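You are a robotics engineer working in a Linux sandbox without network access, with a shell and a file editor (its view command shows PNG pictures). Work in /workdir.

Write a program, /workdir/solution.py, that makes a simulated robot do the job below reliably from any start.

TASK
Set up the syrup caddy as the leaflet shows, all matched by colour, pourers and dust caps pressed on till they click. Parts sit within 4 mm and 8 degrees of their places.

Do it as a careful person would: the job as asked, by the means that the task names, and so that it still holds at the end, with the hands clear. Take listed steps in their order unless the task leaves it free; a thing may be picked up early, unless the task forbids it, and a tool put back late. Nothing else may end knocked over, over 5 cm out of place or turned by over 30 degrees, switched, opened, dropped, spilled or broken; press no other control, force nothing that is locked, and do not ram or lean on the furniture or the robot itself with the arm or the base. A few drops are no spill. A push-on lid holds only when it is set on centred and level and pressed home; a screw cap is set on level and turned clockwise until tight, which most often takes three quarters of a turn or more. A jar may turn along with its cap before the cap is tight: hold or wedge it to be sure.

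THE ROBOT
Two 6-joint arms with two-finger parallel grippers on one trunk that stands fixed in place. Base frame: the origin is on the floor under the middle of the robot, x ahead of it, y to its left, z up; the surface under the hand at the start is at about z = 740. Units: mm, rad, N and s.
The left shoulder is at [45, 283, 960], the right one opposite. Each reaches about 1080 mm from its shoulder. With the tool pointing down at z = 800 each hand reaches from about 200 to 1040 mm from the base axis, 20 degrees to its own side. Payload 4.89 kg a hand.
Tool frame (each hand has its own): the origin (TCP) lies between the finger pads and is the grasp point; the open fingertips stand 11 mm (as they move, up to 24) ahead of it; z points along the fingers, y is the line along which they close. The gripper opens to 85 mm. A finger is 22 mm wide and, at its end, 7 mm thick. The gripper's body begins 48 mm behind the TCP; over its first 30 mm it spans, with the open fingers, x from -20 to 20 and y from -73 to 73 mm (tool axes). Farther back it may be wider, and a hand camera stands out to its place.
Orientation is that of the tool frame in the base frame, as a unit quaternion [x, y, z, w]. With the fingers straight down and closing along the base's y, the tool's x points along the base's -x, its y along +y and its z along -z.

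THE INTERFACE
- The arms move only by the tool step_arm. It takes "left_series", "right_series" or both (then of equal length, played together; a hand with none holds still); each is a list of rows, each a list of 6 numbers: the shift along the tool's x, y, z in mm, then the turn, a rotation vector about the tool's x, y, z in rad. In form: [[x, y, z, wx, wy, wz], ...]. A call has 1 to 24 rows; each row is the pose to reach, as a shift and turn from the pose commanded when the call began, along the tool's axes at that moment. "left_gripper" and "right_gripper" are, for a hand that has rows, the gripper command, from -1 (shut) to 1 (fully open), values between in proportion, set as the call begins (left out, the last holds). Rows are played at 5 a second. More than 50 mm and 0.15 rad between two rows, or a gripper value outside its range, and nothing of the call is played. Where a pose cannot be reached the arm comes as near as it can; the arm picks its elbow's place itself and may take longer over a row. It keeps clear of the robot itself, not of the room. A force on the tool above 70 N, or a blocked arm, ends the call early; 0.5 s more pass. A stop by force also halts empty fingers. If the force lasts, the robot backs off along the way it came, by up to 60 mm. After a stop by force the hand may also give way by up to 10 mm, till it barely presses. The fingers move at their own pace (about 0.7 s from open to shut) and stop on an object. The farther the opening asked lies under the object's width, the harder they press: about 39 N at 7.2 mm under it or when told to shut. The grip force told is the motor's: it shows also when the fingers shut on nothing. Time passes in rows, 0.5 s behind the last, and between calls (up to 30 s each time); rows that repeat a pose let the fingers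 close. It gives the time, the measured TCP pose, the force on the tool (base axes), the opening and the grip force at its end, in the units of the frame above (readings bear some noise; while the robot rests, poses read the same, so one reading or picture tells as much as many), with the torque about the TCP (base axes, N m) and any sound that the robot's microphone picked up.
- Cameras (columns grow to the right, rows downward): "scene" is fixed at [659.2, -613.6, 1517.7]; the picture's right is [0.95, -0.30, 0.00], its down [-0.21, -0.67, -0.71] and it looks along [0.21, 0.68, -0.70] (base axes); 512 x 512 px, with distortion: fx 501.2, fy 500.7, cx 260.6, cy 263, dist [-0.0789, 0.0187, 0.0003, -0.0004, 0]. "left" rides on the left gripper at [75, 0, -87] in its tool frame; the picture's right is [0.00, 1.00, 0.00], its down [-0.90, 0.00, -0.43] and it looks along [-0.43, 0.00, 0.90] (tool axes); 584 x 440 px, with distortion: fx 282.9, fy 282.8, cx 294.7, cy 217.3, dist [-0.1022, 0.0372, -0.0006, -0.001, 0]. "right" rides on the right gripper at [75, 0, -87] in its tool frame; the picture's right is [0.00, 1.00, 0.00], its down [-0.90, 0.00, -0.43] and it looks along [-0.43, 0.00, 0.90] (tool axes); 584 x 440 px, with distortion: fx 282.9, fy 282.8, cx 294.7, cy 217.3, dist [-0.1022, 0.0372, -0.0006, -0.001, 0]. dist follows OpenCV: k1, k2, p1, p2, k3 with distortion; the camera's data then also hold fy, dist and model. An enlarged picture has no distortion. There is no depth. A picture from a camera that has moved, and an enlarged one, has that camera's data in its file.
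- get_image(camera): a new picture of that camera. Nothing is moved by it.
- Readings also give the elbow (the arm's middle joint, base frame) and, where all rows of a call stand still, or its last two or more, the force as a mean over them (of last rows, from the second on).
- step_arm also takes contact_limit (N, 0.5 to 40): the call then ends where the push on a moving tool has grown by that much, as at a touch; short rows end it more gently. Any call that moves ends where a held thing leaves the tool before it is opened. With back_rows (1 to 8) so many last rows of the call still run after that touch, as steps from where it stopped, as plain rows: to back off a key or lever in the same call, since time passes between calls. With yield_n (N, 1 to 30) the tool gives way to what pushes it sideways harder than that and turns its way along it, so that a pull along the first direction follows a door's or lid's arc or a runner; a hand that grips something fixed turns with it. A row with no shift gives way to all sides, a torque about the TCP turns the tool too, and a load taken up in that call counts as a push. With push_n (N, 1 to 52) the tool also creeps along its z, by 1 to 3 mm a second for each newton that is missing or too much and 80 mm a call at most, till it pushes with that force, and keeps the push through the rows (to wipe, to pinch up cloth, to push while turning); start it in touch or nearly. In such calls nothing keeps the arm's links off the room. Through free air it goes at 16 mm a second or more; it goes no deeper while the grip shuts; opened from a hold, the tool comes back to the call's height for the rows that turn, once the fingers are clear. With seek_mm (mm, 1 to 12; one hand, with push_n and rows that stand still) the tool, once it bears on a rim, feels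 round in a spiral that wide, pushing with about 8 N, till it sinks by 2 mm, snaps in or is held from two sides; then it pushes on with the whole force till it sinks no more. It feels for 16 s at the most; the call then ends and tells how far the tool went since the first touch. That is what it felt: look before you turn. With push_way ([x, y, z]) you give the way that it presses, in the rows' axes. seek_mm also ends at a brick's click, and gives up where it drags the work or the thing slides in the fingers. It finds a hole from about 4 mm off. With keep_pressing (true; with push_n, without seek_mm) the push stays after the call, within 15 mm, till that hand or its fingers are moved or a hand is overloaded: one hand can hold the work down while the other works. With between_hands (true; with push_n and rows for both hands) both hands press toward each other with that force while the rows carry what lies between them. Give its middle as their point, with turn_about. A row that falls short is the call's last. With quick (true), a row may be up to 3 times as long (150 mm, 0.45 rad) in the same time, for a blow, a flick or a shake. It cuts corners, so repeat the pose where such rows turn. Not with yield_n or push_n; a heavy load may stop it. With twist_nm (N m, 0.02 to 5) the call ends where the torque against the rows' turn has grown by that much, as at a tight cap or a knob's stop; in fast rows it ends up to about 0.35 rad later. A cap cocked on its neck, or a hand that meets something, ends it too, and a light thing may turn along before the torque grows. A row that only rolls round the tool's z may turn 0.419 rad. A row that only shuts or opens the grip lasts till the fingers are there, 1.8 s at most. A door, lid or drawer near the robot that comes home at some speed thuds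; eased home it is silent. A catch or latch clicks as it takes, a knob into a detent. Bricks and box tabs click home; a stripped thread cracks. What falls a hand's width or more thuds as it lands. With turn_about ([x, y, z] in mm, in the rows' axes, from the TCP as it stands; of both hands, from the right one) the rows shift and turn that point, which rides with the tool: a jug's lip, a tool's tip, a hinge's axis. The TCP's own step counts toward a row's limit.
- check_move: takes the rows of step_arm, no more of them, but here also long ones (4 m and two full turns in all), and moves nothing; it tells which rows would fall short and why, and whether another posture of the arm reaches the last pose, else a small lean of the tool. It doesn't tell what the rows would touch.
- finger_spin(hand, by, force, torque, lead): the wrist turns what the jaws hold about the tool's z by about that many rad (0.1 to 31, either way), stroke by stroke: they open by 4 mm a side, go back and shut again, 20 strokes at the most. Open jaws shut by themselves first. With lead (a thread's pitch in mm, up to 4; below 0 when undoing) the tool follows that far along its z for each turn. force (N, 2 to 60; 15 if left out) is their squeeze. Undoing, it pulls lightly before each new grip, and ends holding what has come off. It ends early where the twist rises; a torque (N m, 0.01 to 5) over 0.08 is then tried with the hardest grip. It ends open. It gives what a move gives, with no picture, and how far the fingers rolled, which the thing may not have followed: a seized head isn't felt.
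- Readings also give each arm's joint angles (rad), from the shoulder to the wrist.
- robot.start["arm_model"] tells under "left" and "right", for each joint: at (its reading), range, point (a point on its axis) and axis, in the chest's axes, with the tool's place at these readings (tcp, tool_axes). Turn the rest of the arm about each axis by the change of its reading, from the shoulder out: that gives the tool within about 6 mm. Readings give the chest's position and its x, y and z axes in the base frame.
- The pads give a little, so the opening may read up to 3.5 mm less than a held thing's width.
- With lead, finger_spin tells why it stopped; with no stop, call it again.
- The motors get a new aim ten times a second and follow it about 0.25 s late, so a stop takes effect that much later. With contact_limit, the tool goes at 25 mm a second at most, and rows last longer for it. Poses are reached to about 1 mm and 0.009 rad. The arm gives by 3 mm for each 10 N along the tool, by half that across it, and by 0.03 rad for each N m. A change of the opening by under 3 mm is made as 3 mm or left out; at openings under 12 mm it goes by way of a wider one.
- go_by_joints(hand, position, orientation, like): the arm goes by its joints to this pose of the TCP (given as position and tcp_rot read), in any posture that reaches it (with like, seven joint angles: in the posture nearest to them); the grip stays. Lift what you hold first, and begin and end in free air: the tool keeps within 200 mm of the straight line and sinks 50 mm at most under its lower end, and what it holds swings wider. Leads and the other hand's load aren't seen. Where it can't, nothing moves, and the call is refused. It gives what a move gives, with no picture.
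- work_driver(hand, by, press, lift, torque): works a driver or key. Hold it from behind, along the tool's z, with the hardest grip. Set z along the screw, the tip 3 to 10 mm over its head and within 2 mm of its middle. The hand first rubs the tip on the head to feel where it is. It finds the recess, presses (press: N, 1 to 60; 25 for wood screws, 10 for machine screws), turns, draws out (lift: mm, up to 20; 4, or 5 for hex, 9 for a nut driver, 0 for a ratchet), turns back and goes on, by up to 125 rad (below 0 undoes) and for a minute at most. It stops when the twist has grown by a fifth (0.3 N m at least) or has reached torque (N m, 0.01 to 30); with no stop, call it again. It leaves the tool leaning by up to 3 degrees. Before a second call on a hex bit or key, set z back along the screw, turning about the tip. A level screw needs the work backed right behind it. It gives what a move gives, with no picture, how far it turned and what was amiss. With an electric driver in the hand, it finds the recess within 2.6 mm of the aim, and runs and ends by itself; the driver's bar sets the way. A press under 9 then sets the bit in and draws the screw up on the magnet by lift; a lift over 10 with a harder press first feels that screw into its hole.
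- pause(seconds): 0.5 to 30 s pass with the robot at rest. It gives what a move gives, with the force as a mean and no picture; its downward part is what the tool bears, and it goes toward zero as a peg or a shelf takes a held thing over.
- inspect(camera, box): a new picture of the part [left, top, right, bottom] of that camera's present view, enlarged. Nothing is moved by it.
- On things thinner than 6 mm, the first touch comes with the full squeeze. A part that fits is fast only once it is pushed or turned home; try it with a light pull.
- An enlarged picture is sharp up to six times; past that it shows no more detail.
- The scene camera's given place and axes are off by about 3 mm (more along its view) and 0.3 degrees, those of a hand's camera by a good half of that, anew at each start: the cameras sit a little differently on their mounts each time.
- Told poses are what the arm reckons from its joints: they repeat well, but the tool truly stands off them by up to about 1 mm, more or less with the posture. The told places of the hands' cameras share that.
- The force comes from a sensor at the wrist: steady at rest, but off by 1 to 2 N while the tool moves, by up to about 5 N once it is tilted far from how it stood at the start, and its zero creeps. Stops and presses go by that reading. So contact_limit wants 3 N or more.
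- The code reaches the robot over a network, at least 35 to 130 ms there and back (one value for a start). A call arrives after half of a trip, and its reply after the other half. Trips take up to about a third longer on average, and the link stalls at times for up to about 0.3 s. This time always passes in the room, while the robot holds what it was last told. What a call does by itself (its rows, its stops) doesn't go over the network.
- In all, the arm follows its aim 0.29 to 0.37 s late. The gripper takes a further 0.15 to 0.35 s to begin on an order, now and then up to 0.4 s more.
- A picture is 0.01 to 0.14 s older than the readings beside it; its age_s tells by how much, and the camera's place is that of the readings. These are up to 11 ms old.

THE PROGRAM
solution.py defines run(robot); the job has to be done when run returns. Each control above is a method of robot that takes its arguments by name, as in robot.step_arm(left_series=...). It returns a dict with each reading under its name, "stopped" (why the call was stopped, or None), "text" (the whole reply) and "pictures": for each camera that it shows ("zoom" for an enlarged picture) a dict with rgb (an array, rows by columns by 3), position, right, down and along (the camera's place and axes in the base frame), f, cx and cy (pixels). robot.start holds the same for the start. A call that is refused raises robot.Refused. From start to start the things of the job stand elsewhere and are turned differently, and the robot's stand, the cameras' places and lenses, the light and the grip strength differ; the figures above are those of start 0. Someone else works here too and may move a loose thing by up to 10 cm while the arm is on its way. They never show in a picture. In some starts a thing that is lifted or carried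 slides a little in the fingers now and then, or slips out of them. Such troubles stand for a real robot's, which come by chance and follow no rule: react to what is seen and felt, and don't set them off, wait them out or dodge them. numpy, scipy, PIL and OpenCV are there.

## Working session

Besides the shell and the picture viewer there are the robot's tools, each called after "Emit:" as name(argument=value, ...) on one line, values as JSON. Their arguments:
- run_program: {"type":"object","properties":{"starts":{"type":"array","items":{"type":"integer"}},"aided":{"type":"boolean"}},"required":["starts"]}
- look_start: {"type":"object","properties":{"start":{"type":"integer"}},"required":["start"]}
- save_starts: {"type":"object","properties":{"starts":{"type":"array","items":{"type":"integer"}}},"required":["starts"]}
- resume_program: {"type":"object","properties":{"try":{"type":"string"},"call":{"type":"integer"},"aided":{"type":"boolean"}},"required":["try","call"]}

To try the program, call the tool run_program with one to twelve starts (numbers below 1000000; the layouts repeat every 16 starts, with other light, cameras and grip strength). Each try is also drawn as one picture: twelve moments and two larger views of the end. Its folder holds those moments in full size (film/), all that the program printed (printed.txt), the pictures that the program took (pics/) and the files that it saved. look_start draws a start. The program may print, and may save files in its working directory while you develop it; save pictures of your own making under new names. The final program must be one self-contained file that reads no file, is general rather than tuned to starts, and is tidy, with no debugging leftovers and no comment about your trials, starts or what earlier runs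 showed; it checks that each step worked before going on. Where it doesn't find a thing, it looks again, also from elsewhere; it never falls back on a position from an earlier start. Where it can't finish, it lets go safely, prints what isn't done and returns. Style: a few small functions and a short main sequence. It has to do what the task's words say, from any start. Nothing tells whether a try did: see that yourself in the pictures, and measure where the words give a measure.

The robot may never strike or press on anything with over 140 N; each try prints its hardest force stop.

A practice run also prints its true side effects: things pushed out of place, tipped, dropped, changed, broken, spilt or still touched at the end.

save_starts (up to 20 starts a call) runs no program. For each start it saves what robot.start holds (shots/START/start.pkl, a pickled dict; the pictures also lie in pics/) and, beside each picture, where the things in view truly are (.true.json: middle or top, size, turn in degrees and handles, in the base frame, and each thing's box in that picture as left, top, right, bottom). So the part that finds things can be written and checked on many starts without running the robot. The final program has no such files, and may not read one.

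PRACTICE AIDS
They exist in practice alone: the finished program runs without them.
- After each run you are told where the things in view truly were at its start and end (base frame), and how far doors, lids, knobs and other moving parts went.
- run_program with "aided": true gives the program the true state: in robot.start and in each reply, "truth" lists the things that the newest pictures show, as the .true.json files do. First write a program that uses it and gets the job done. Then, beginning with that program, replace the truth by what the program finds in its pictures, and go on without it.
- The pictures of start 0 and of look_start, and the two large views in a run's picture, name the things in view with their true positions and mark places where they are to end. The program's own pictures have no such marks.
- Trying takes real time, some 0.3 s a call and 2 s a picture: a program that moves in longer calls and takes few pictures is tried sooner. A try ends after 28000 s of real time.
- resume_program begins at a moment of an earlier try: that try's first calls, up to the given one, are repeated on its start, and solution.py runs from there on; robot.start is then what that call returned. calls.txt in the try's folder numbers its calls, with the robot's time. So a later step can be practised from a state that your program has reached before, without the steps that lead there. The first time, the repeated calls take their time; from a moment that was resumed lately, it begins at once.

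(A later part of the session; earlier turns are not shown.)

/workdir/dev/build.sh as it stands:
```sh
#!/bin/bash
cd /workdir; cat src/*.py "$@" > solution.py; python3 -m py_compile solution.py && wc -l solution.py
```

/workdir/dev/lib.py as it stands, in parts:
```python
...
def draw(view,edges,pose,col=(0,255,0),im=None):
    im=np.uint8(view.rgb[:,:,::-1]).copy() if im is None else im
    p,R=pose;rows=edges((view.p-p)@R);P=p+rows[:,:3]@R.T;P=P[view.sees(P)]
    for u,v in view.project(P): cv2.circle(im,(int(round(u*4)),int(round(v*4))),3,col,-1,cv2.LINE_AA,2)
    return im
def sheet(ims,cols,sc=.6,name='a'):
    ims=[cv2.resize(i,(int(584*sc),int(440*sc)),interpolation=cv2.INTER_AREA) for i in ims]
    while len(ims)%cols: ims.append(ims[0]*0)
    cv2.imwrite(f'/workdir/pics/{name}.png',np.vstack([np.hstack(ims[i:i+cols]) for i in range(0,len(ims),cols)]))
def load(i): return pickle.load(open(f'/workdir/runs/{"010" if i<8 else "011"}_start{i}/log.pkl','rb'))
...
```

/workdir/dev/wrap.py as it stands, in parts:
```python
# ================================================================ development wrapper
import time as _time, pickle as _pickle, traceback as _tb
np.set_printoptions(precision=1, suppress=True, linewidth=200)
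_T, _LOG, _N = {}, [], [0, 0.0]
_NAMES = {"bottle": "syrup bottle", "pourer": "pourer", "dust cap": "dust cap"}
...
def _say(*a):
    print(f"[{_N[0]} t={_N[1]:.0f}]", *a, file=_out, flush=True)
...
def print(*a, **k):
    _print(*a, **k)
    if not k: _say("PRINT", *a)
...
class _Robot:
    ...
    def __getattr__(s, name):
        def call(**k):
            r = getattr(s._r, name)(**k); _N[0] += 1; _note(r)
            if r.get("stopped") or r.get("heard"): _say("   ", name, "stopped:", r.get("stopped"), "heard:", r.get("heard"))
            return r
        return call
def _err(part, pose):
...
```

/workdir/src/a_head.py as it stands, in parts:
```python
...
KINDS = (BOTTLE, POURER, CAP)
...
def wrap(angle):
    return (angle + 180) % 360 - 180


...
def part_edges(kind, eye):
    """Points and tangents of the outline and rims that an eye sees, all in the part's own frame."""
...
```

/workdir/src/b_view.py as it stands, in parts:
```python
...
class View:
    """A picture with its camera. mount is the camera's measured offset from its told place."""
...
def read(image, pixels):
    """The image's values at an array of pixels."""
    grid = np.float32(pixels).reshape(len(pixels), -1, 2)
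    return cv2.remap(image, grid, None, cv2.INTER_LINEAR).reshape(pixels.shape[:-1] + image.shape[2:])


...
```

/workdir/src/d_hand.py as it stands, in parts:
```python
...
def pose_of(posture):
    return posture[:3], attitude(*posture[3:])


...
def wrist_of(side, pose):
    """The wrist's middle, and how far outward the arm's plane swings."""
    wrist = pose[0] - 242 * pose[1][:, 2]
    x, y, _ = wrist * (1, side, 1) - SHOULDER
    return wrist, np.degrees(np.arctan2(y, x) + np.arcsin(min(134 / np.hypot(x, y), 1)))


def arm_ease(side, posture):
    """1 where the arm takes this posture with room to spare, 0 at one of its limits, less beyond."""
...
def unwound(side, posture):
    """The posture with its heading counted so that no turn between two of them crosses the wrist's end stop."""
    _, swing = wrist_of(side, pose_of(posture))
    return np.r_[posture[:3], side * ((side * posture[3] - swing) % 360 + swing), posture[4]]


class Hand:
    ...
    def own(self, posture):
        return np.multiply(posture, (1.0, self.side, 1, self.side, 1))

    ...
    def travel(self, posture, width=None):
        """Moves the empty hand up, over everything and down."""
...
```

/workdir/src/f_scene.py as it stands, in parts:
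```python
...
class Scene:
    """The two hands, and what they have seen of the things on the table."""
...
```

View /workdir/runs/013_start1/film.png

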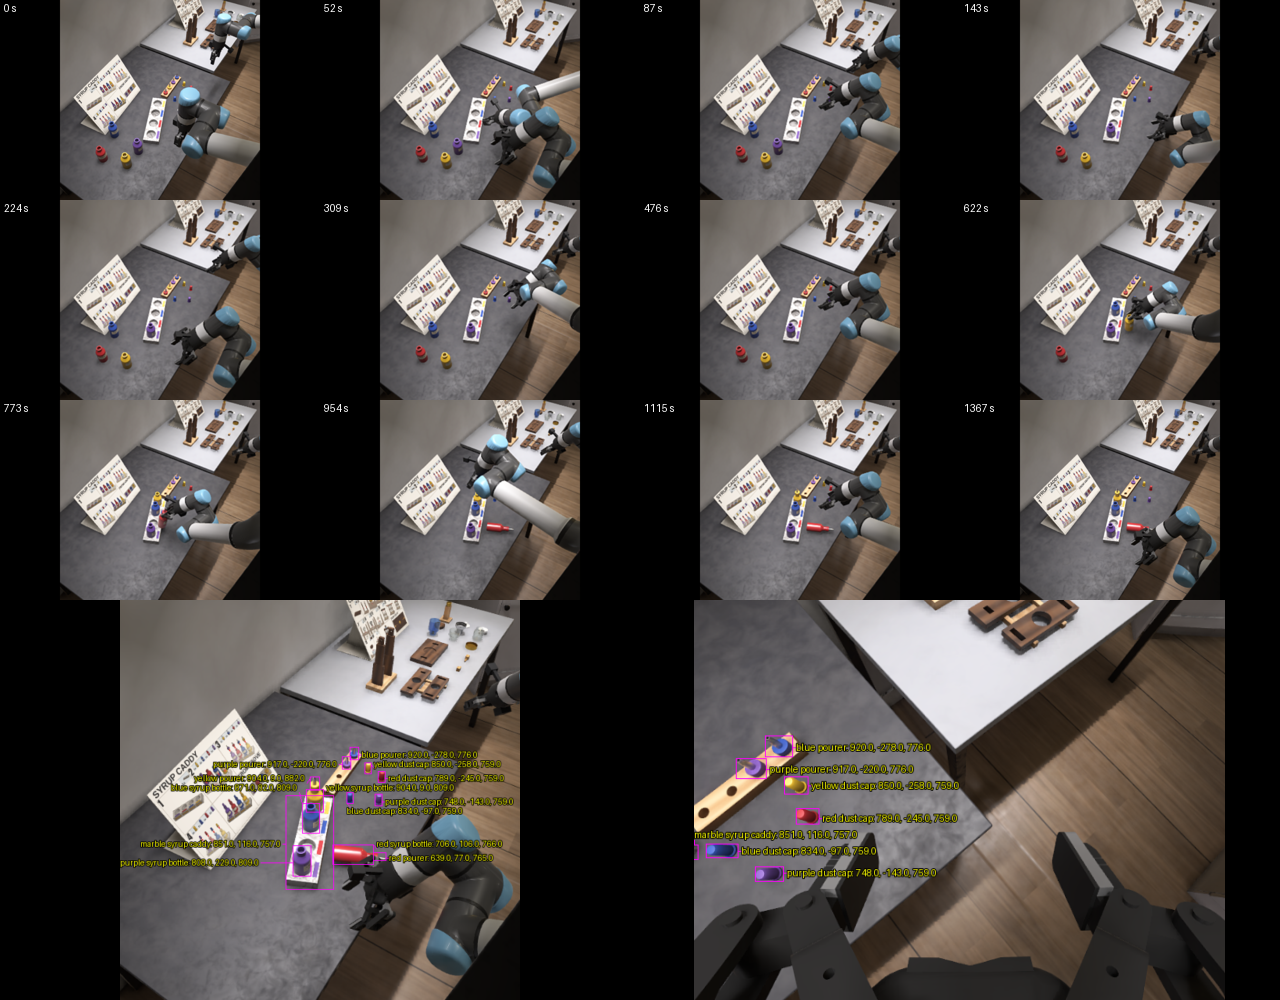

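```bash
cd /workdir; awk 'NR>230' runs/013_start1/dev.txt | cut -c1-200 | head -150; sed -n 1,24p runs/013_start2/calls.txt | tr '\n' ';'
```

```text
[407 t=610] insert 
[407 t=610] plan_route 38 rows, z 881..911 (0.2s)
[411 t=627]    fit#86 bottle moved [-0.1 -0.8  0.6] lean 0.7 share 0.89
[411 t=627] straighten 46.15 from 46.01 [833.9 -37.  846.6] lean 0.7 err [0.9 0.  0.6] yaw -65.0 (0.1s)
[413 t=627] measure_seat [904.8   8.6 750. ] (0.1s)
[417 t=635] lower left 2.2 (0.0s)
[422 t=642]    fit#87 bottle moved [ 0.5  1.5 -0.6] lean 0.0 share 0.70
[422 t=642] read_label -146.5 doubt 10.5 (0.0s)
[426 t=647]    fit#88 bottle moved [-0.1 -0.7 -0.1] lean 0.0 share 0.71
[426 t=647] read_label -155.0 doubt 2.0 (0.0s)
[426 t=647] label_turn the yellow bottle -1.4 [905.2   9.4 808.3] lean 0.0 err [ 2.2  0.4 -0.7] yaw -64.0 caddy -67.0 (0.2s)
[426 t=647] advance the yellow bottle done True [905.2   9.4 808.3] lean 0.0 err [ 2.2  0.4 -0.7] yaw -64.0 (1.1s)
[431 t=653] survey  (0.6s)
[431 t=653] advance ---- the red bottle
[435 t=661]    fit#90 bottle moved [ 1.9  2.1 -0.1] lean 0.0 share 0.72
[435 t=661] read_label 158.5 doubt 1.5 (0.0s)
[435 t=661] label_turn the red bottle 45.0 [958.6 491.1 798.6] lean 0.0 err [ 0.6  2.1 -0.4] yaw -111.0 caddy -67.0 (0.1s)
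[435 t=661] plan_move the red bottle to [840.6 155.5 750. ] ease 0.92 left [950.9 485.5 866.1  36.   46. ] [839.2 146.1 876.5  81.   46. ] (0.3s)
[439 t=667]    fit#91 bottle moved [ 0.2 -1.6  0.2] lean 0.0 share 0.91
[441 t=671] lower left -0.2 (0.0s)
[442 t=673] pick_up the red bottle w 27.9 [958.8 489.6 798.8] lean 0.0 err [ 0.8  0.6 -0.2] yaw -111.0 (0.1s)
[442 t=673] insert 
[442 t=673] plan_route 32 rows, z 880..970 (0.3s)
[445 t=684]    fit#92 bottle moved [ 0.3 -0.4  0.7] lean 0.4 share 0.89
[445 t=684] straighten 46.07 from 46.29 [789.6  88.6 847.6] lean 0.4 err [0.6 0.6 0.6] yaw -66.0 (0.1s)
[447 t=684] measure_seat [841.2 155.9 750. ] (0.1s)
[451 t=691] lower left 1.6 (0.0s)
[456 t=699]    fit#93 bottle moved [ 0.4 -0.1 -0.3] lean 0.0 share 0.70
[456 t=699] read_label -154.5 doubt 1.5 (0.0s)
[456 t=699] label_turn the red bottle -1.9 [841.6 155.8 808.7] lean 0.0 err [ 1.6  0.8 -0.3] yaw -66.0 caddy -67.0 (0.1s)
[456 t=699] advance the red bottle done True [841.6 155.8 808.7] lean 0.0 err [ 1.6  0.8 -0.3] yaw -66.0 (1.1s)
[461 t=706] survey  (0.5s)
[461 t=706] advance ---- the red pourer
[461 t=706] plan_move the red pourer to [840.9 155.3 851.7] ease 0.60 right [ 906.  -102.5  786.4  -12.    40. ] [834.2 156.4 895.   -9.   40. ] (0.3s)
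[465 t=714]    fit#95 pourer moved [-2.2 -0.5  2.5] lean 0.0 share 0.70
[467 t=719] lower left 0.5 (0.0s)
[468 t=721] pick_up the red pourer w 29.7 [ 910.5 -104.4  775.7] lean 0.0 err [-0.5  0.6 -0.3] yaw -87.0 (0.1s)
[468 t=721] insert 
[468 t=721] plan_route 23 rows, z 797..827 (0.2s)
[471 t=732]    fit#96 pourer moved [-0.3 -0.  -0.2] lean 0.3 share 0.66
[471 t=732]    fit#97 pourer moved [-0.7  0.2 -0.5] lean 3.9 share 0.54
[471 t=732]    fit#98 pourer moved [ 0.8 -0.1 -0.3] lean 3.1 share 0.50
[471 t=732]    fit#99 pourer moved [-1.3  0.4  0.1] lean 10.1 share 0.41
[471 t=732]    fit#100 pourer moved [ 0.9 -0.1 -2.7] lean 11.6 share 0.30
[471 t=732]    fit#101 pourer moved [-0.3 -0.   4.7] lean 0.3 share 0.66
[471 t=732]    fit#102 pourer moved [-1.7  0.2  4.3] lean 1.8 share 0.52
[471 t=732]    fit#103 pourer moved [ 0.5 -0.2  0.1] lean 2.8 share 0.53
[471 t=732]    fit#104 pourer moved [-0.7  0.2  4.9] lean 11.4 share 0.32
[471 t=732]    fit#105 pourer moved [ 1.  -0.2  2.1] lean 11.6 share 0.31
[471 t=732]    fit#106 pourer moved [ 0.3 -0.5  9.4] lean 1.3 share 0.71
[471 t=732] straighten 38.69 from 39.73 [754.3 144.4 911.4] lean 1.3 err [-0.7  0.4 -0.6] yaw -84.0 (0.6s)
[472 t=732]    fit#107 bottle moved [-1. -0.  0.] lean 0.0 share 0.80
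[472 t=732] measure_seat [840.  155.3 851.7] (0.1s)
[476 t=739] lower left 2.3 (0.0s)
[476 t=739] press_home 
[477 t=742]     step_arm stopped: None heard: snap
[477 t=742] press 24 {} z [834.7 156.3 895.3] (0.0s)
[480 t=748] PRINT the red pourer: the right arm didn't get there
[480 t=748] free_hand 
[480 t=748] free_hand 
[486 t=755]    stance#109 pourer moved [ 2.8  3.7 -2.9] lean 0.0 share 0.71
[486 t=755] find the red pourer [842.7 159.  878.8] lean 0.0 err [ 1.7  4.  -3.2] yaw -84.0 (0.2s)
[486 t=755] survey  (0.6s)
[486 t=755] advance ---- the red pourer
[486 t=755] plan_move the red pourer to [839.9 155.3 851.7] ease 1.00 left [836.3 156.6 892.1  21.   40. ] [833.1 154.3 895.    9.   40. ] (0.2s)
[490 t=762]    fit#110 pourer moved [ -0.5  -4.1 -12.5] lean 0.0 share 0.52
[492 t=767] lower left 0.1 (0.0s)
[493 t=769] pick_up the red pourer w 29.7 [842.2 154.9 866.3] lean 0.0 err [  1.2   0.9 -15.7] yaw -84.0 (0.1s)
[493 t=769] insert 
[493 t=769] plan_route 7 rows, z 812..923 (0.2s)
[494 t=773]     step_arm stopped: stopped in row 13 (left hand): the force on the tool passed its limit at 74 N (the readings are from after the stop); the commanded pose is now the measured one heard
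[494 t=773] PRINT the red pourer: the left arm didn't get there
[494 t=773] free_hand 
[494 t=773] set_down 
[494 t=773] plan_route 7 rows, z 797..827 (0.2s)
[495 t=774]     step_arm stopped: stopped in row 5 (left hand): the force on the tool passed its limit at 92 N (the readings are from after the stop); the commanded pose is now the measured one heard:
[496 t=776]     step_arm stopped: stopped in row 3 (left hand): the force on the tool changed by as much as was asked; the commanded pose now lies on the row's line, as far along as the tool got heard
[496 t=776] lower left 154.5 (0.0s)
[497 t=777] free_hand 
[498 t=779]     step_arm stopped: None heard: thud
[503 t=784]    stance#112 pourer moved [ -6.4 -10.9  -1. ] lean 0.0 share 0.10
[504 t=784]    stance#113 pourer moved [-1.3 -5.5 -2.3] lean 87.8 share 0.23
[505 t=784]    stance#114 pourer moved [ 9.8 -1.6 -2.5] lean 0.0 share 0.11
[505 t=784] find the red pourer None (1.3s)
[506 t=784]    stance#115 pourer moved [ -6.3 -10.9  -0.9] lean 0.0 share 0.07
[507 t=784]    stance#116 pourer moved [-1.4 -5.5 -2.4] lean 87.7 share 0.23
[508 t=784]    stance#117 pourer moved [ 9.7 -1.6 -0.4] lean 0.0 share 0.12
[508 t=784] find the red pourer None (1.3s)
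[513 t=791]    stance#118 pourer moved [-12.9  35.    3.1] lean 98.9 share 0.34
[514 t=791]    stance#119 pourer moved [ 18.5 -40.5  -4.4] lean 82.1 share 0.36
[515 t=791]    stance#120 pourer moved [ 7.8  2.8 -0.2] lean 0.0 share 0.18
[515 t=791] find the red pourer None (1.8s)
[516 t=791]    stance#121 pourer moved [-1.1 -0.3 -4.4] lean 82.3 share 0.36
[517 t=791]    stance#122 pourer moved [ 24.  -39.4   1.1] lean 94.9 share 0.33
[518 t=791]    stance#123 pourer moved [ 7.5  3.3 -0.2] lean 0.0 share 0.19
[518 t=791] find the red pourer None (1.8s)
[523 t=801]    stance#124 pourer moved [-7.5  2.7  9.9] lean 0.0 share 0.16
[524 t=801]    stance#125 pourer moved [-51.8 -11.3 -13.6] lean 54.3 share 0.17
[524 t=801] find the red pourer None (1.3s)
[525 t=801]    stance#126 pourer moved [-7.7  2.8  8.8] lean 0.0 share 0.14
[526 t=801]    stance#127 pourer moved [-51.7 -11.1 -13.8] lean 54.0 share 0.15
[526 t=801] find the red pourer None (1.3s)
[526 t=801] survey  (9.9s)
[526 t=801] PRINT the red pourer: it can't be found
[526 t=801] free_hand 
[526 t=801] free_hand 
[531 t=808]    stance#129 pourer moved [ 8.9  0.2 -0.7] lean 0.0 share 0.13
[532 t=808]    stance#130 pourer moved [ 3.  -3.9  4.9] lean 0.0 share 0.10
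[533 t=808]    stance#131 pourer moved [-6.9 -7.8 -8.2] lean 74.7 share 0.26
[533 t=808] find the red pourer None (1.2s)
[534 t=808]    stance#132 pourer moved [ 8.1 -0.2 -0.6] lean 0.0 share 0.12
[535 t=808]    stance#133 pourer moved [ 7.8 -1.5  3.9] lean 0.0 share 0.11
[536 t=808]    stance#134 pourer moved [-9.5 -8.7 -7.4] lean 75.6 share 0.27
[536 t=808] find the red pourer None (1.2s)
[541 t=816]    stance#135 pourer moved [ -3.8   5.9 -10.8] lean 61.7 share 0.46
[542 t=816]    stance#136 pourer moved [ 21.5 -40.2  -4.4] lean 82.0 share 0.38
[543 t=816]    stance#137 pourer moved [ 6.3  4.6 -0.3] lean 0.0 share 0.18
[543 t=816] find the red pourer None (1.7s)
[544 t=816]    stance#138 pourer moved [ -3.8   5.6 -12.8] lean 56.5 share 0.49
[545 t=816]    stance#139 pourer moved [ 21.7 -40.2  -4.8] lean 81.6 share 0.36
[546 t=816]    stance#140 pourer moved [ 6.5  4.1 -0.1] lean 0.0 share 0.19
[546 t=816] find the red pourer None (1.7s)
[551 t=825]    stance#141 pourer moved [-8.   3.8  9.4] lean 0.0 share 0.15
[552 t=825]    stance#142 pourer moved [-46.6 -11.6  -6.9] lean 69.3 share 0.18
[552 t=825] find the red pourer None (1.4s)
[553 t=825]    stance#143 pourer moved [-6.8  4.4  9.6] lean 0.0 share 0.15
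[554 t=825]    stance#144 pourer moved [-46.6 -11.5  -7. ] lean 68.9 share 0.19
[554 t=825] find the red pourer None (1.4s)
[554 t=825] survey  (9.7s)
[554 t=825] PRINT the red pourer: it can't be found
[554 t=825] free_hand 
[554 t=825] free_hand 
[559 t=833]    stance#146 pourer moved [ 7.  -0.7 -1. ] lean 0.0 share 0.20
[560 t=833]    stance#147 pourer moved [ -9.  -10.2   0.7] lean 0.0 share 0.18
[561 t=833]    stance#148 pourer moved [-20.3  53.4  -4.8] lean 83.2 share 0.15
[561 t=833] find the red pourer None (1.3s)
[562 t=833]    stance#149 pourer moved [ 7.2 -0.7 -0.8] lean 0.0 share 0.23
[563 t=833]    stance#150 pourer moved [-0.9 -7.8 -0.8] lean 0.0 share 0.15
[564 t=833]    stance#151 pourer moved [-16.   34.5  -2.4] lean 84.3 share 0.16
[564 t=833] find the red pourer None (1.2s)
[569 t=840]    stance#152 pourer moved [ 0.5 -0.1 -4.9] lean 81.0 share 0.34
[570 t=840]    stance#153 pourer moved [ 24.8 -38.1  -3.8] lean 83.8 share 0.35
[571 t=840]    stance#154 pourer moved [ 7.5  3.5 -0.1] lean 0.0 share 0.20
[571 t=840] find the red pourer None (1.7s)
[572 t=840]    stance#155 pourer moved [-11.6  35.1   2.9] lean 98.8 share 0.35
[573 t=840]    stance#156 pourer moved [ 7.8 -6.1  2.9] lean 98.8 share 0.35
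[574 t=840]    stance#157 pourer moved [ 7.4  3.5 -0. ] lean 0.0 share 0.19
[574 t=840] find the red pourer None (1.7s)
[579 t=850]    stance#158 pourer moved [-7.3  4.6  9.9] lean 0.0 share 0.16
[580 t=850]    stance#159 pourer moved [-52.  -12.7  -5. ] lean 72.1 share 0.18
1 3.7 s step_arm;2 7.3 s step_arm;3 11.0 s step_arm;4 14.6 s step_arm;5 14.7 s get_image;6 14.8 s get_image;7 16.2 s get_image;8 16.2 s get_image;9 18.9 s step_arm;10 22.1 s step_arm;11 23.1 s step_arm;12 23.2 s get_image;13 24.3 s step_arm;14 26.3 s step_arm;15 27.4 s step_arm;16 27.5 s get_image;17 28.5 s step_arm;18 29.8 s step_arm;19 32.8 s step_arm;20 35.5 s step_arm;21 35.6 s get_image;22 35.7 s get_image;23 36.8 s get_image;24 36.9 s get_image;
```

```bash
cd /workdir; python3 - <<'EOF'
import re
s=open('dev/wrap.py').read()
s=s.replace('''            return r
        return call''','''            if name == "step_arm" and re.search("short|could not|cannot|can't", r["text"]): _say("    TEXT", r["text"][:400].replace("\\n", " | "))
            _last[:] = [r["text"]]
            return r
        return call''').replace("import time as _time,","import re, time as _time,").replace('_T, _LOG, _N = {}, [], [0, 0.0]','_T, _LOG, _N, _last = {}, [], [0, 0.0], []')
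s+='''
_follow = Hand.follow
def _f(s, postures, *a, **k):
    q = s.posture
    try: return _follow(s, postures, *a, **k)
    except Setback:
        _say("FOLLOW", s.name, "from", q, "to", postures[-1], "ended", s.posture, "ease", arm_ease(s.side, q), arm_ease(s.side, postures[-1]), "\\n", _last[0][:900].replace("\\n", " | "))
        if _STOP: raise RuntimeError
        raise
Hand.follow = _f
_STOP = True
'''
open('dev/wrap.py','w').write(s)
EOF
dev/build.sh dev/wrap.py
```

```text
1267 solution.py
```

Emit:
run_program(starts=[2], aided=true)

```text
start 2: the program ran to its end; ended at 30 s after 18 calls; force stops 0; side effects: none; picture: runs/014_start2/film.png
truly, at the start (base frame, mm): marble syrup caddy middle [893.0, 135.0, 757.0], turned -102.0 degrees; purple syrup bottle middle [858.0, 374.0, 799.0], turned -85.0 degrees; red syrup bottle middle [961.0, 436.0, 799.0], turned -112.0 degrees; blue syrup bottle middle [972.0, 358.0, 799.0], turned -90.0 degrees; yellow syrup bottle middle [757.0, 338.0, 799.0], turned -71.0 degrees; purple pourer middle [930.0, -211.0, 776.0], turned -87.0 degrees; purple dust cap middle [749.0, -94.0, 759.0], turned -64.0 degrees; red pourer middle [924.0, -95.0, 776.0], turned -87.0 degrees; red dust cap middle [796.0, -160.0, 759.0], turned -124.0 degrees; blue pourer middle [933.0, -269.0, 776.0], turned -87.0 degrees; blue dust cap middle [727.0, -16.0, 759.0], turned -75.0 degrees; yellow pourer middle [927.0, -153.0, 776.0], turned -87.0 degrees; yellow dust cap middle [858.0, -127.0, 759.0], turned -89.0 degrees; beech pourer rest middle [928.0, -182.0, 751.0], turned -87.0 degrees
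truly, at the end (base frame, mm): marble syrup caddy middle [893.0, 135.0, 757.0], turned -102.0 degrees; purple syrup bottle middle [858.0, 374.0, 799.0], turned -85.0 degrees; red syrup bottle middle [961.0, 436.0, 799.0], turned -112.0 degrees; blue syrup bottle middle [972.0, 358.0, 799.0], turned -90.0 degrees; yellow syrup bottle middle [757.0, 338.0, 799.0], turned -71.0 degrees; purple pourer middle [930.0, -211.0, 776.0], turned -87.0 degrees; purple dust cap middle [749.0, -94.0, 759.0], turned -64.0 degrees; red pourer middle [924.0, -95.0, 776.0], turned -87.0 degrees; red dust cap middle [796.0, -160.0, 759.0], turned -124.0 degrees; blue pourer middle [933.0, -269.0, 776.0], turned -87.0 degrees; blue dust cap middle [727.0, -16.0, 759.0], turned -75.0 degrees; yellow pourer middle [927.0, -153.0, 776.0], turned -87.0 degrees; yellow dust cap middle [858.0, -127.0, 759.0], turned -89.0 degrees
Traceback (most recent call last):
  File "solution.py", line 1261, in _f
    try: return _follow(s, postures, *a, **k)
                ~~~~~~~^^^^^^^^^^^^^^^^^^^^^^
  File "solution.py", line 603, in follow
    raise Setback(f"the {self.name} arm didn't get there")
<run_path>.Setback: the right arm didn't get there

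During handling of the above exception, another exception occurred:

Traceback (most recent call last):
  File "solution.py", line 1252, in run
    _run(_Robot(robot))
    ~~~~^^^^^^^^^^^^^^^
  File "solution.py", line 1160, in run
    get_ready(scene)
    ~~~~~~~~~^^^^^^^
  File "solution.py", line 1150, in get_ready
    scene.calibrate(lookout)
    ~~~~~~~~~~~~~~~^^^^^^^^^
  File "solution.py", line 855, in calibrate
    hand.travel(posture)
    ~~~~~~~~~~~^^^^^^^^^
  File "solution.py", line 611, in travel
    self.follow([raised(posture, max(TRAVEL_HEIGHT - posture[2], 0))] * 2, width=width)
    ~~~~~~~~~~~^^^^^^^^^^^^^^^^^^^^^^^^^^^^^^^^^^^^^^^^^^^^^^^^^^^^^^^^^^^^^^^^^^^^^^^^
  File "solution.py", line 1264, in _f
    if _STOP: raise RuntimeError
              ^^^^^^^^^^^^^^^^^^
RuntimeError
```

```bash
cd /workdir; cat runs/014_start2/dev.txt | head -8
```

```text
[6 t=15] find_caddy [891.8 135.4 774. ] -11.55 share 0.98 (1.0s)
[18 t=30]     TEXT time: 29.6 | left_position: [560.6, 399.7, 1058.8] | left_tcp_rot: [0.882, 0.323, 0.322, -0.116] | left_ft_force: [-2.3, -0.6, 2.8] | left_ft_torque: [-0.11, -0.01, -0.14] | left_grip_width: 85.1 | left_finger_force: 0.1 | left_joint angles: [-0.037, -0.113, 0.0, 2.199, 2.672, 1.977, -2.601] | left_elbow: [11.9, 410.9, 1382.0] | right_position: [694.0, 193.8, 975.1] | right_tcp_rot: [0.891, -0.149, 0.422, 0.07] | right
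[18 t=30] FOLLOW right from [621.1 173.5 973.8  -7.8  60. ] to [738.5 206.9 975.  -25.   45. ] ended [694.  193.8 975.1 -19.   50.7] ease 0.8744058349194436 1 
 time: 29.6 | left_position: [560.6, 399.7, 1058.8] | left_tcp_rot: [0.882, 0.323, 0.322, -0.116] | left_ft_force: [-2.3, -0.6, 2.8] | left_ft_torque: [-0.11, -0.01, -0.14] | left_grip_width: 85.1 | left_finger_force: 0.1 | left_joint angles: [-0.037, -0.113, 0.0, 2.199, 2.672, 1.977, -2.601] | left_elbow: [11.9, 410.9, 1382.0] | right_position: [694.0, 193.8, 975.1] | right_tcp_rot: [0.891, -0.149, 0.422, 0.07] | right_ft_force: [0.7, -4.0, -1.4] | right_ft_torque: [0.29, -0.08, 0.45] | right_grip_width: 85.1 | right_finger_force: 0.1 | right_joint angles: [0.81, 0.942, 0.0, 0.96, 2.374, 2.351, -2.197] | right_elbow: [291.9, -166.1, 1210.2] | right hand out of reach, approached as far as the arm can: row 3 (row 3: the arm would meet the other arm; short by 15.0 mm and 0.052 rad) | right joints allow a turn about the tool's z of: [5.236, -0.698] | chest position: [0.1, -0.0, 959.9] | chest axes: [[1.0, 0.0, -0.0001], [0.0, 1.0,
[18 t=30] Traceback (most recent call last):
  File "solution.py", line 1261, in _f
    try: return _follow(s, postures, *a, **k)
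                ~~~~~~~^^^^^^^^^^^^^^^^^^^^^^
```

```bash
cd /workdir; grep -n -i "park\|home" dev/e3.py dev/e5.py dev/plan.py | head -20; python3 - <<'EOF'
import pickle,numpy as np
np.set_printoptions(precision=2,suppress=True,linewidth=200)
s=pickle.load(open('/workdir/shots/0/start.pkl','rb'))
for j in s['arm_model']['left'].items() if isinstance(s['arm_model']['left'],dict) else s['arm_model']['left']: print(j)
for i in range(16):
    s=pickle.load(open(f'/workdir/shots/{i}/start.pkl','rb'));print(i,s['left_position'],s['right_position'],s['left_joint angles'][0],s['right_joint angles'][0],s['pictures']['scene']['position'])
EOF
```

```text
dev/e3.py:67:            A.go([560,300*s,1060],att(40*s,40));snap(robot,A,('home',))
dev/e5.py:65:def park(H):
dev/e5.py:69:    park(H)
dev/e5.py:73:    park(H)
('at', [0.11257, 0.09355, 0.0, 1.68756, 1.78128, 1.57045, 0.11222])
('range', [[-2.96706, 2.96706], [-1.65806, 1.95477], [0.0, 0.0], [0.03491, 2.86234], [-1.15192, 4.76475], [-2.96706, 2.96706], [-3.05433, 3.05433]])
('point', [[60.0, 420.0, 0.0], [44.5, 282.9, 0.0], [44.5, 282.9, 0.0], [98.7, 408.6, 423.1], [479.6, 365.5, 341.3], [465.4, 239.3, 341.3], [564.7, 228.1, 241.3]])
('axis', [[0.0, 0.0, -1.0], [0.1123, 0.9937, 0.0], [0.0, 0.0, 0.0], [0.1123, 0.9937, 0.0], [-0.1123, -0.9937, 0.0], [0.9937, -0.1123, 0.0002], [-0.0002, 0.0003, 1.0]])
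('slides', [False, False, False, False, False, False, False])
('tcp', [564.8, 228.0, 99.3])
('tool_axes', [[-1.0, 0.0003, -0.0002], [0.0003, 1.0, -0.0003], [0.0002, -0.0003, -1.0]])
0 [565.0, 227.7, 1059.3] [561.4, -233.2, 1081.3] 0.112 0.105 [ 659.2 -613.6 1517.7]
1 [579.3, 287.8, 1008.0] [688.6, -344.7, 991.5] -0.003 -0.094 [ 368.1  818.4 1902.2]
2 [564.7, 265.8, 1043.2] [662.9, -252.3, 1014.4] 0.038 0.056 [ 640.4  676.5 1552.5]
3 [558.8, 272.7, 1030.7] [536.3, -163.2, 1010.0] 0.026 0.244 [ 472.6 -481.4 1534. ]
4 [665.5, 236.5, 1042.9] [517.6, -214.2, 1095.4] 0.08 0.154 [ 446.  -407.8 1656.2]
5 [313.7, 528.7, 966.6] [537.2, -160.1, 1074.5] -0.913 0.25 [ 439.   742.9 1700.6]
6 [636.5, 237.8, 1096.1] [583.8, -188.1, 1043.5] 0.082 0.182 [ 797.1  786.6 1502.6]
7 [599.0, 331.7, 1053.4] [503.9, -244.9, 1080.2] -0.086 0.091 [ 356.3 -596.4 1928.6]
8 [629.3, 253.1, 1037.1] [695.4, -342.8, 1057.0] 0.058 -0.089 [ 631.8  589.3 1665.5]
9 [589.3, 243.5, 1095.7] [593.2, -217.5, 1095.6] 0.079 0.126 [ 721.1 -549.7 1623.6]
10 [605.5, 323.8, 1040.2] [531.3, -178.9, 1042.2] -0.07 0.216 [ 637.6  628.7 1628.3]
11 [530.2, 269.0, 1008.7] [671.6, -354.9, 1095.0] 0.035 -0.112 [ 497.6  708.4 1582.1]
12 [661.2, 247.8, 1037.6] [615.9, -250.5, 1052.8] 0.063 0.065 [ 696.2 -641.2 1489.9]
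13 [613.7, 277.5, 995.1] [598.9, -238.7, 1067.8] 0.014 0.087 [ 544.4 -591.4 1466.3]
14 [559.2, 269.3, 1060.1] [539.6, -256.6, 1056.8] 0.033 0.061 [ 469.6 -897.1 1751.4]
15 [628.2, 187.3, 1023.0] [635.2, -223.2, 1053.1] 0.168 0.108 [ 525.9  765.3 1506. ]
```

View /workdir/runs/014_start2/film.png

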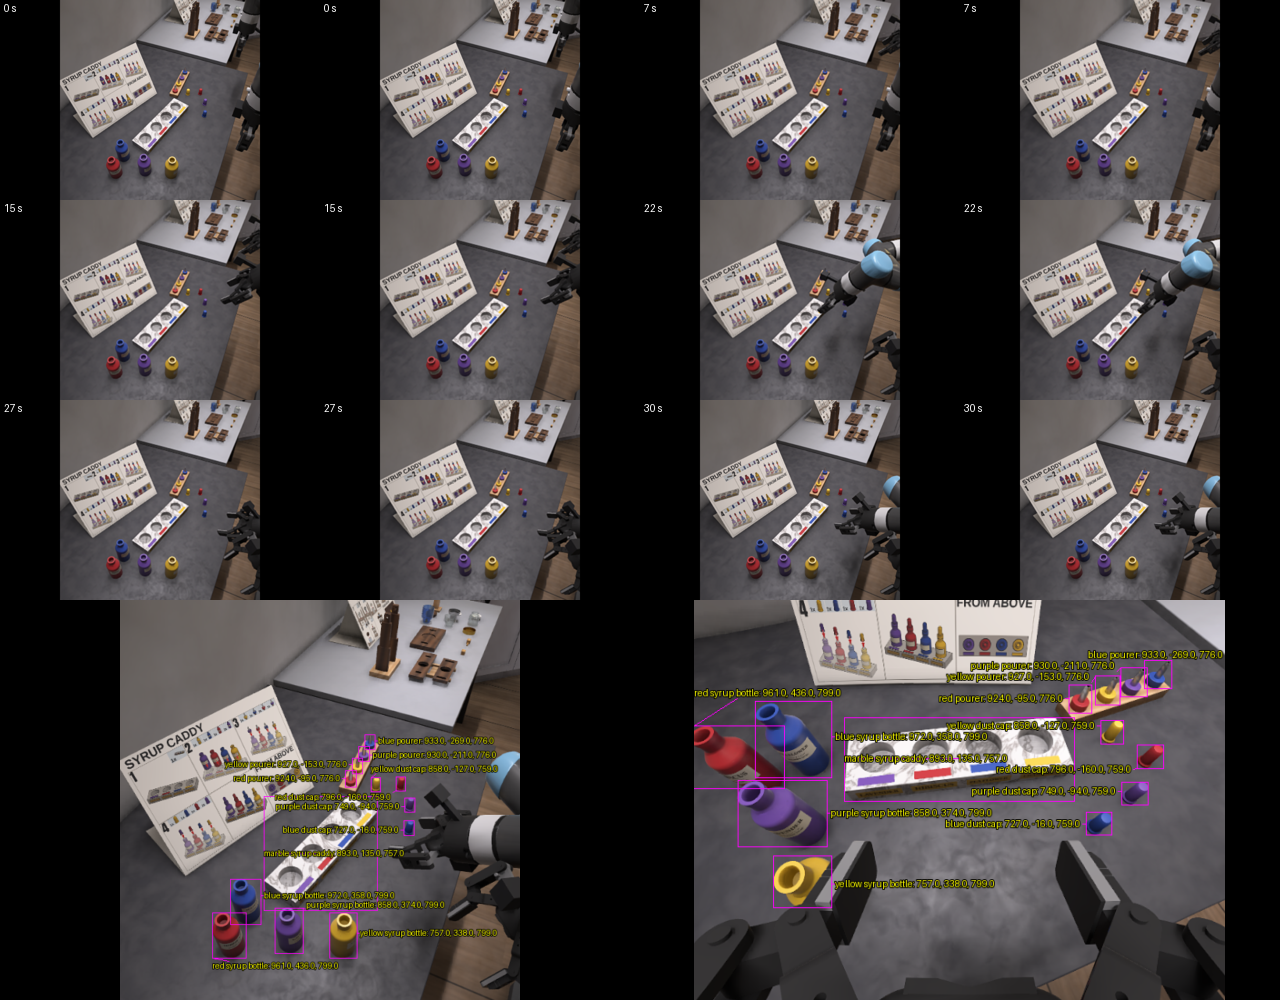

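```bash
cd /workdir; sed -n 60,76p dev/e5.py; cat > dev/x1.py <<'EOF'

import pickle, re
def run(robot):
    S = Scene(robot); rng = np.random.default_rng(0); out = []
    for H, O in (S.hands, S.hands[::-1]):
        for park in [(560, 400, 1060, 40, 40), (480, 370, 1200, 20, 40), (520, 370, 1300, 15, 55), (420, 420, 1130, 60, 25)]:
            H.travel(H.own((650, 200, 1060, 10, 40)))
            print(park, arm_ease(1, np.array(park, float)), wrist_of(1, pose_of(np.array(park, float))))
            try: O.travel(O.own(park))
            except Setback: print("no park", park); continue
            H.travel(H.own((720, 50, 1000, 20, 40)))
            n = 0
            while n < (70 if H.side > 0 else 150):
                q = H.own(rng.uniform((620, -270, 760, -21, 20), (1000, 0, 1000, 99, 60)))
                if arm_ease(H.side, q) < -0.2 or wrist_of(H.side, pose_of(q))[0][1] * H.side > -60: continue
                n += 1
                p, R = H.pose
                qs = np.linspace(unwound(H.side, H.posture), unwound(H.side, q), 5)[1:]
                rows = [np.r_[(to - p) @ R, Rotation.from_matrix(R.T @ ax).as_rotvec()].tolist() for to, ax in map(pose_of, qs)]
                r = robot.check_move(**{H.name + "_series": rows})
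                out.append((H.side, park, q, r["text"]))
    pickle.dump(out, open("log.pkl", "wb"))
EOF
dev/build.sh dev/x1.py
```

```text
    for n in T0:
        if n!=col+' '+NAME[kind] and np.abs(np.array(T0[n]['centre'])-T[n]['centre']).max()>3: print('MOVED',n,T0[n]['centre'],T[n]['centre'])

def viewpoint(c,az,tilt,dist,up=12):
    R=att(az,tilt);an=np.radians(25.5-up);return c-dist*R@[-np.sin(an),0,np.cos(an)]-R@[75,0,-87],R
def park(H):
    for s,A in zip((1,-1),H.values()):
        if np.linalg.norm(A.p-[560,400*s,1060])>20: A.go([560,400*s,1060],att(40*s,40))
def lookouts(robot,H,tag):
    park(H)
    for s,A in zip((1,-1),H.values()):
        A.go([650,150*s,1090],att(0*s,40),width=85);snap(robot,A,(tag,))
    r=robot.get_image(camera='scene');truth(r,T);LOG.append(dict(tag=(tag+'scene',),side='scene',pic=r['pictures']['scene'],zoom=None,T=dict(T)))
    park(H)
def label(robot,A,col,tag,offs):
    b=base('bottle',col)+56*UP
    for o in offs:
1192 solution.py
```

Emit:
run_program(starts=[2], aided=true)

```text
start 2: the program ran to its end; ended at 125 s after 905 calls; force stops 0; side effects: none; picture: runs/015_start2/film.png
truly, at the start (base frame, mm): marble syrup caddy middle [893.0, 135.0, 757.0], turned -102.0 degrees; purple syrup bottle middle [858.0, 374.0, 799.0], turned -85.0 degrees; red syrup bottle middle [961.0, 436.0, 799.0], turned -112.0 degrees; blue syrup bottle middle [972.0, 358.0, 799.0], turned -90.0 degrees; yellow syrup bottle middle [757.0, 338.0, 799.0], turned -71.0 degrees; purple pourer middle [930.0, -211.0, 776.0], turned -87.0 degrees; purple dust cap middle [749.0, -94.0, 759.0], turned -64.0 degrees; red pourer middle [924.0, -95.0, 776.0], turned -87.0 degrees; red dust cap middle [796.0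, -160.0, 759.0], turned -124.0 degrees; blue pourer middle [933.0, -269.0, 776.0], turned -87.0 degrees; blue dust cap middle [727.0, -16.0, 759.0], turned -75.0 degrees; yellow pourer middle [927.0, -153.0, 776.0], turned -87.0 degrees; yellow dust cap middle [858.0, -127.0, 759.0], turned -89.0 degrees; beech pourer rest middle [928.0, -182.0, 751.0], turned -87.0 degrees
truly, at the end (base frame, mm): marble syrup caddy middle [893.0, 135.0, 757.0], turned -102.0 degrees; purple syrup bottle middle [858.0, 374.0, 799.0], turned -85.0 degrees; red syrup bottle middle [961.0, 436.0, 799.0], turned -112.0 degrees; blue syrup bottle middle [972.0, 358.0, 799.0], turned -90.0 degrees; yellow syrup bottle middle [757.0, 338.0, 799.0], turned -71.0 degrees; purple pourer middle [930.0, -211.0, 776.0], turned -87.0 degrees; purple dust cap middle [749.0, -94.0, 759.0], turned -64.0 degrees; red pourer middle [924.0, -95.0, 776.0], turned -87.0 degrees; red dust cap middle [796.0, -160.0, 759.0], turned -124.0 degrees; blue pourer middle [933.0, -269.0, 776.0], turned -87.0 degrees; blue dust cap middle [727.0, -16.0, 759.0], turned -75.0 degrees; yellow pourer middle [927.0, -153.0, 776.0], turned -87.0 degrees; yellow dust cap middle [858.0, -127.0, 759.0], turned -89.0 degrees; beech pourer rest middle [928.0, -182.0, 751.0], turned -87.0 degrees
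(560, 400, 1060, 40, 40) 1 (array([ 440.83826189,  300.0114295 , 1245.38275523]), np.float64(2.1208199469534526))
(480, 370, 1200, 20, 40) 0.5426358748126732 (array([ 333.8264888 ,  316.79719288, 1385.38275523]), np.float64(6.6018292795803895))
(520, 370, 1300, 15, 55) -0.18577111212837016 (array([ 328.51989211,  318.69305973, 1438.8054976 ]), np.float64(7.163291820478618))
(420, 420, 1130, 60, 25) 0.7255410228265328 (array([ 368.86319033,  331.42844751, 1349.32648446]), np.float64(8.646753863040804))
(560, 400, 1060, 40, 40) 1 (array([ 440.83826189,  300.0114295 , 1245.38275523]), np.float64(2.1208199469534526))
(480, 370, 1200, 20, 40) 0.5426358748126732 (array([ 333.8264888 ,  316.79719288, 1385.38275523]), np.float64(6.6018292795803895))
(520, 370, 1300, 15, 55) -0.18577111212837016 (array([ 328.51989211,  318.69305973, 1438.8054976 ]), np.float64(7.163291820478618))
(420, 420, 1130, 60, 25) 0.7255410228265328 (array([ 368.86319033,  331.42844751, 1349.32648446]), np.float64(8.646753863040804))
```

```bash
cd /workdir; cat > dev/t8.py <<'EOF'
exec(open('/workdir/dev/lib.py').read())
import re,collections
L=pickle.load(open('runs/015_start2/log.pkl','rb'))
print(L[0][3]); 
C=collections.defaultdict(list)
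for side,park,q,t in L:
    why=re.findall(r'row \d+: ([^;)]*)',t)
    C[side,park,why[0] if why else 'ok'].append(q)
for k,v in sorted(C.items()):
    print(k,len(v))
    if k[2]!='ok':
        for q in v[:7]: print('     ',q,'ease %.2f'%arm_ease(k[0],q),wrist_of(k[0],pose_of(q))[0])
print([t for *_,t in L if 'short' in t][0])
EOF
python3 dev/t8.py
```

```text
every row is in reach
(-1, (420, 420, 1130, 60, 25), 'joint 3 at its end (1 is at the shoulder') 3
      [903.24 120.86 892.81 -12.71  31.54] ease -0.17 [ 779.76  148.71 1099.07]
      [764.42 131.16 832.79 -59.92  36.87] ease -0.11 [ 691.65  256.82 1026.38]
      [755.17   1.01 882.27 -96.21  37.02] ease -0.18 [ 770.93  145.87 1075.48]
(-1, (420, 420, 1130, 60, 25), 'ok') 147
(-1, (480, 370, 1200, 20, 40), 'ok') 149
(-1, (480, 370, 1200, 20, 40), 'the arm would meet the other arm') 1
      [662.96 221.37 979.35 -34.46  51.22] ease 0.30 [ 507.42  328.11 1130.94]
(-1, (520, 370, 1300, 15, 55), 'joint 3 at its end (1 is at the shoulder') 3
      [854.18 185.5  892.66 -19.66  43.95] ease -0.16 [ 696.    242.   1066.88]
      [839.67 258.31 830.42   1.96  42.89] ease -0.14 [ 675.07  252.67 1007.73]
      [806.5  137.69 785.87 -49.21  27.34] ease -0.16 [ 733.89  221.83 1000.83]
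(-1, (520, 370, 1300, 15, 55), 'ok') 147
(-1, (560, 400, 1060, 40, 40), 'joint 3 at its end (1 is at the shoulder') 2
      [976.61  13.15 762.84 -20.33  37.54] ease -0.14 [838.35  64.38 954.73]
      [922.3   96.27 779.13  -8.92  27.13] ease -0.13 [813.28 113.39 994.5 ]
(-1, (560, 400, 1060, 40, 40), 'ok') 143
(-1, (560, 400, 1060, 40, 40), 'the arm would meet the other arm') 5
      [631.33 198.07 967.05 -63.74  30.65] ease -0.09 [ 576.74  308.71 1175.24]
      [677.15 205.57 857.24 -52.35  27.1 ] ease 0.59 [ 609.81  292.86 1072.66]
      [633.16 249.43 941.32 -31.18  25.93] ease 1.00 [ 542.64  304.2  1158.97]
      [746.09 221.83 883.37 -34.9   49.64] ease 0.13 [ 594.85  327.33 1040.08]
      [646.48 151.16 920.06 -54.01  40.15] ease 1.00 [ 554.79  277.4  1105.04]
(1, (420, 420, 1130, 60, 25), 'ok') 70
(1, (480, 370, 1200, 20, 40), 'joint 3 at its end (1 is at the shoulder') 2
      [ 884.13 -151.69  960.33   17.85   44.93] ease -0.19 [ 721.46 -204.09 1131.66]
      [ 906.16 -131.48  765.17    5.72   28.32] ease -0.18 [ 791.93 -142.93  978.21]
(1, (480, 370, 1200, 20, 40), 'ok') 68
(1, (520, 370, 1300, 15, 55), 'joint 3 at its end (1 is at the shoulder') 1
      [642.13 -95.06 966.64  89.5   39.37] ease -0.19 [ 640.78 -248.55 1153.72]
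(1, (520, 370, 1300, 15, 55), 'ok') 69
(1, (560, 400, 1060, 40, 40), 'joint 3 at its end (1 is at the shoulder') 2
      [ 750.84 -153.82  991.85   46.47   30.35] ease -0.20 [ 666.61 -242.48 1200.68]
      [ 746.09 -203.67  934.1    36.11   25.97] ease -0.18 [ 660.48 -266.11 1151.66]
(1, (560, 400, 1060, 40, 40), 'ok') 65
(1, (560, 400, 1060, 40, 40), 'the arm would meet the other arm') 3
      [ 683.48 -163.2   978.46   46.37   43.13] ease 1.00 [ 569.31 -282.95 1155.06]
      [ 664.5  -203.22  953.53   33.13   55.07] ease -0.18 [ 498.34 -311.64 1092.08]
      [ 747.04 -160.49  968.61   31.6    55.32] ease 0.05 [ 577.53 -264.76 1106.29]
left hand would fall short: row 4 (row 4: joint 3 at its end (1 is at the shoulder); short by 4.0 mm and 0.017 rad; no clear posture reaches the last pose from here; it does with the tool turned by [-0.157, -0.157, -0.14] rad about the base axes)
```

```bash
cd /workdir; cat >> dev/lib.py <<'EOF'
def unsmall(d):
    v=View.__new__(View);v.p,v.R,v.lens,v.dist=d['p'],d['R'],d['lens'],d['dist']
    v.rgb=np.float32(cv2.imdecode(d['jpg'],1));v.free=np.float32(cv2.imdecode(d['free'],0));return v
def rlog(run,i): return pickle.load(open(f'/workdir/runs/{run:03d}_start{i}/log.pkl','rb'))
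KIND={k.name:k for k in KINDS}
def showfit(e,text=''):
    v=unsmall(e['view']);K=KIND[e['kind']]
    im=np.uint8(v.rgb[:,:,::-1]*(0.55+0.45*v.free[...,None])).copy()
    im=draw(v,lambda eye:part_edges(K,eye),e['fit'][0],im=im)
    cv2.putText(im,f"{text} {e['fit'][1]:.2f}",(5,30),0,1,(255,255,255),2);return im
EOF
cat > dev/sf.py <<'EOF'
exec(open('/workdir/dev/lib.py').read())
L=rlog(int(sys.argv[1]),int(sys.argv[2]));ids=list(map(int,sys.argv[3:]))
cols=min(len(ids),3 if len(ids)<7 else 4)
sheet([showfit(L[i],str(i)) for i in ids],cols,{1:1.5,2:1,3:.75,4:.6}[cols])
EOF
python3 dev/sf.py 13 1 16 19 20 21 22 87 88 82 11 13 109 110
```

```text
(no output)
```

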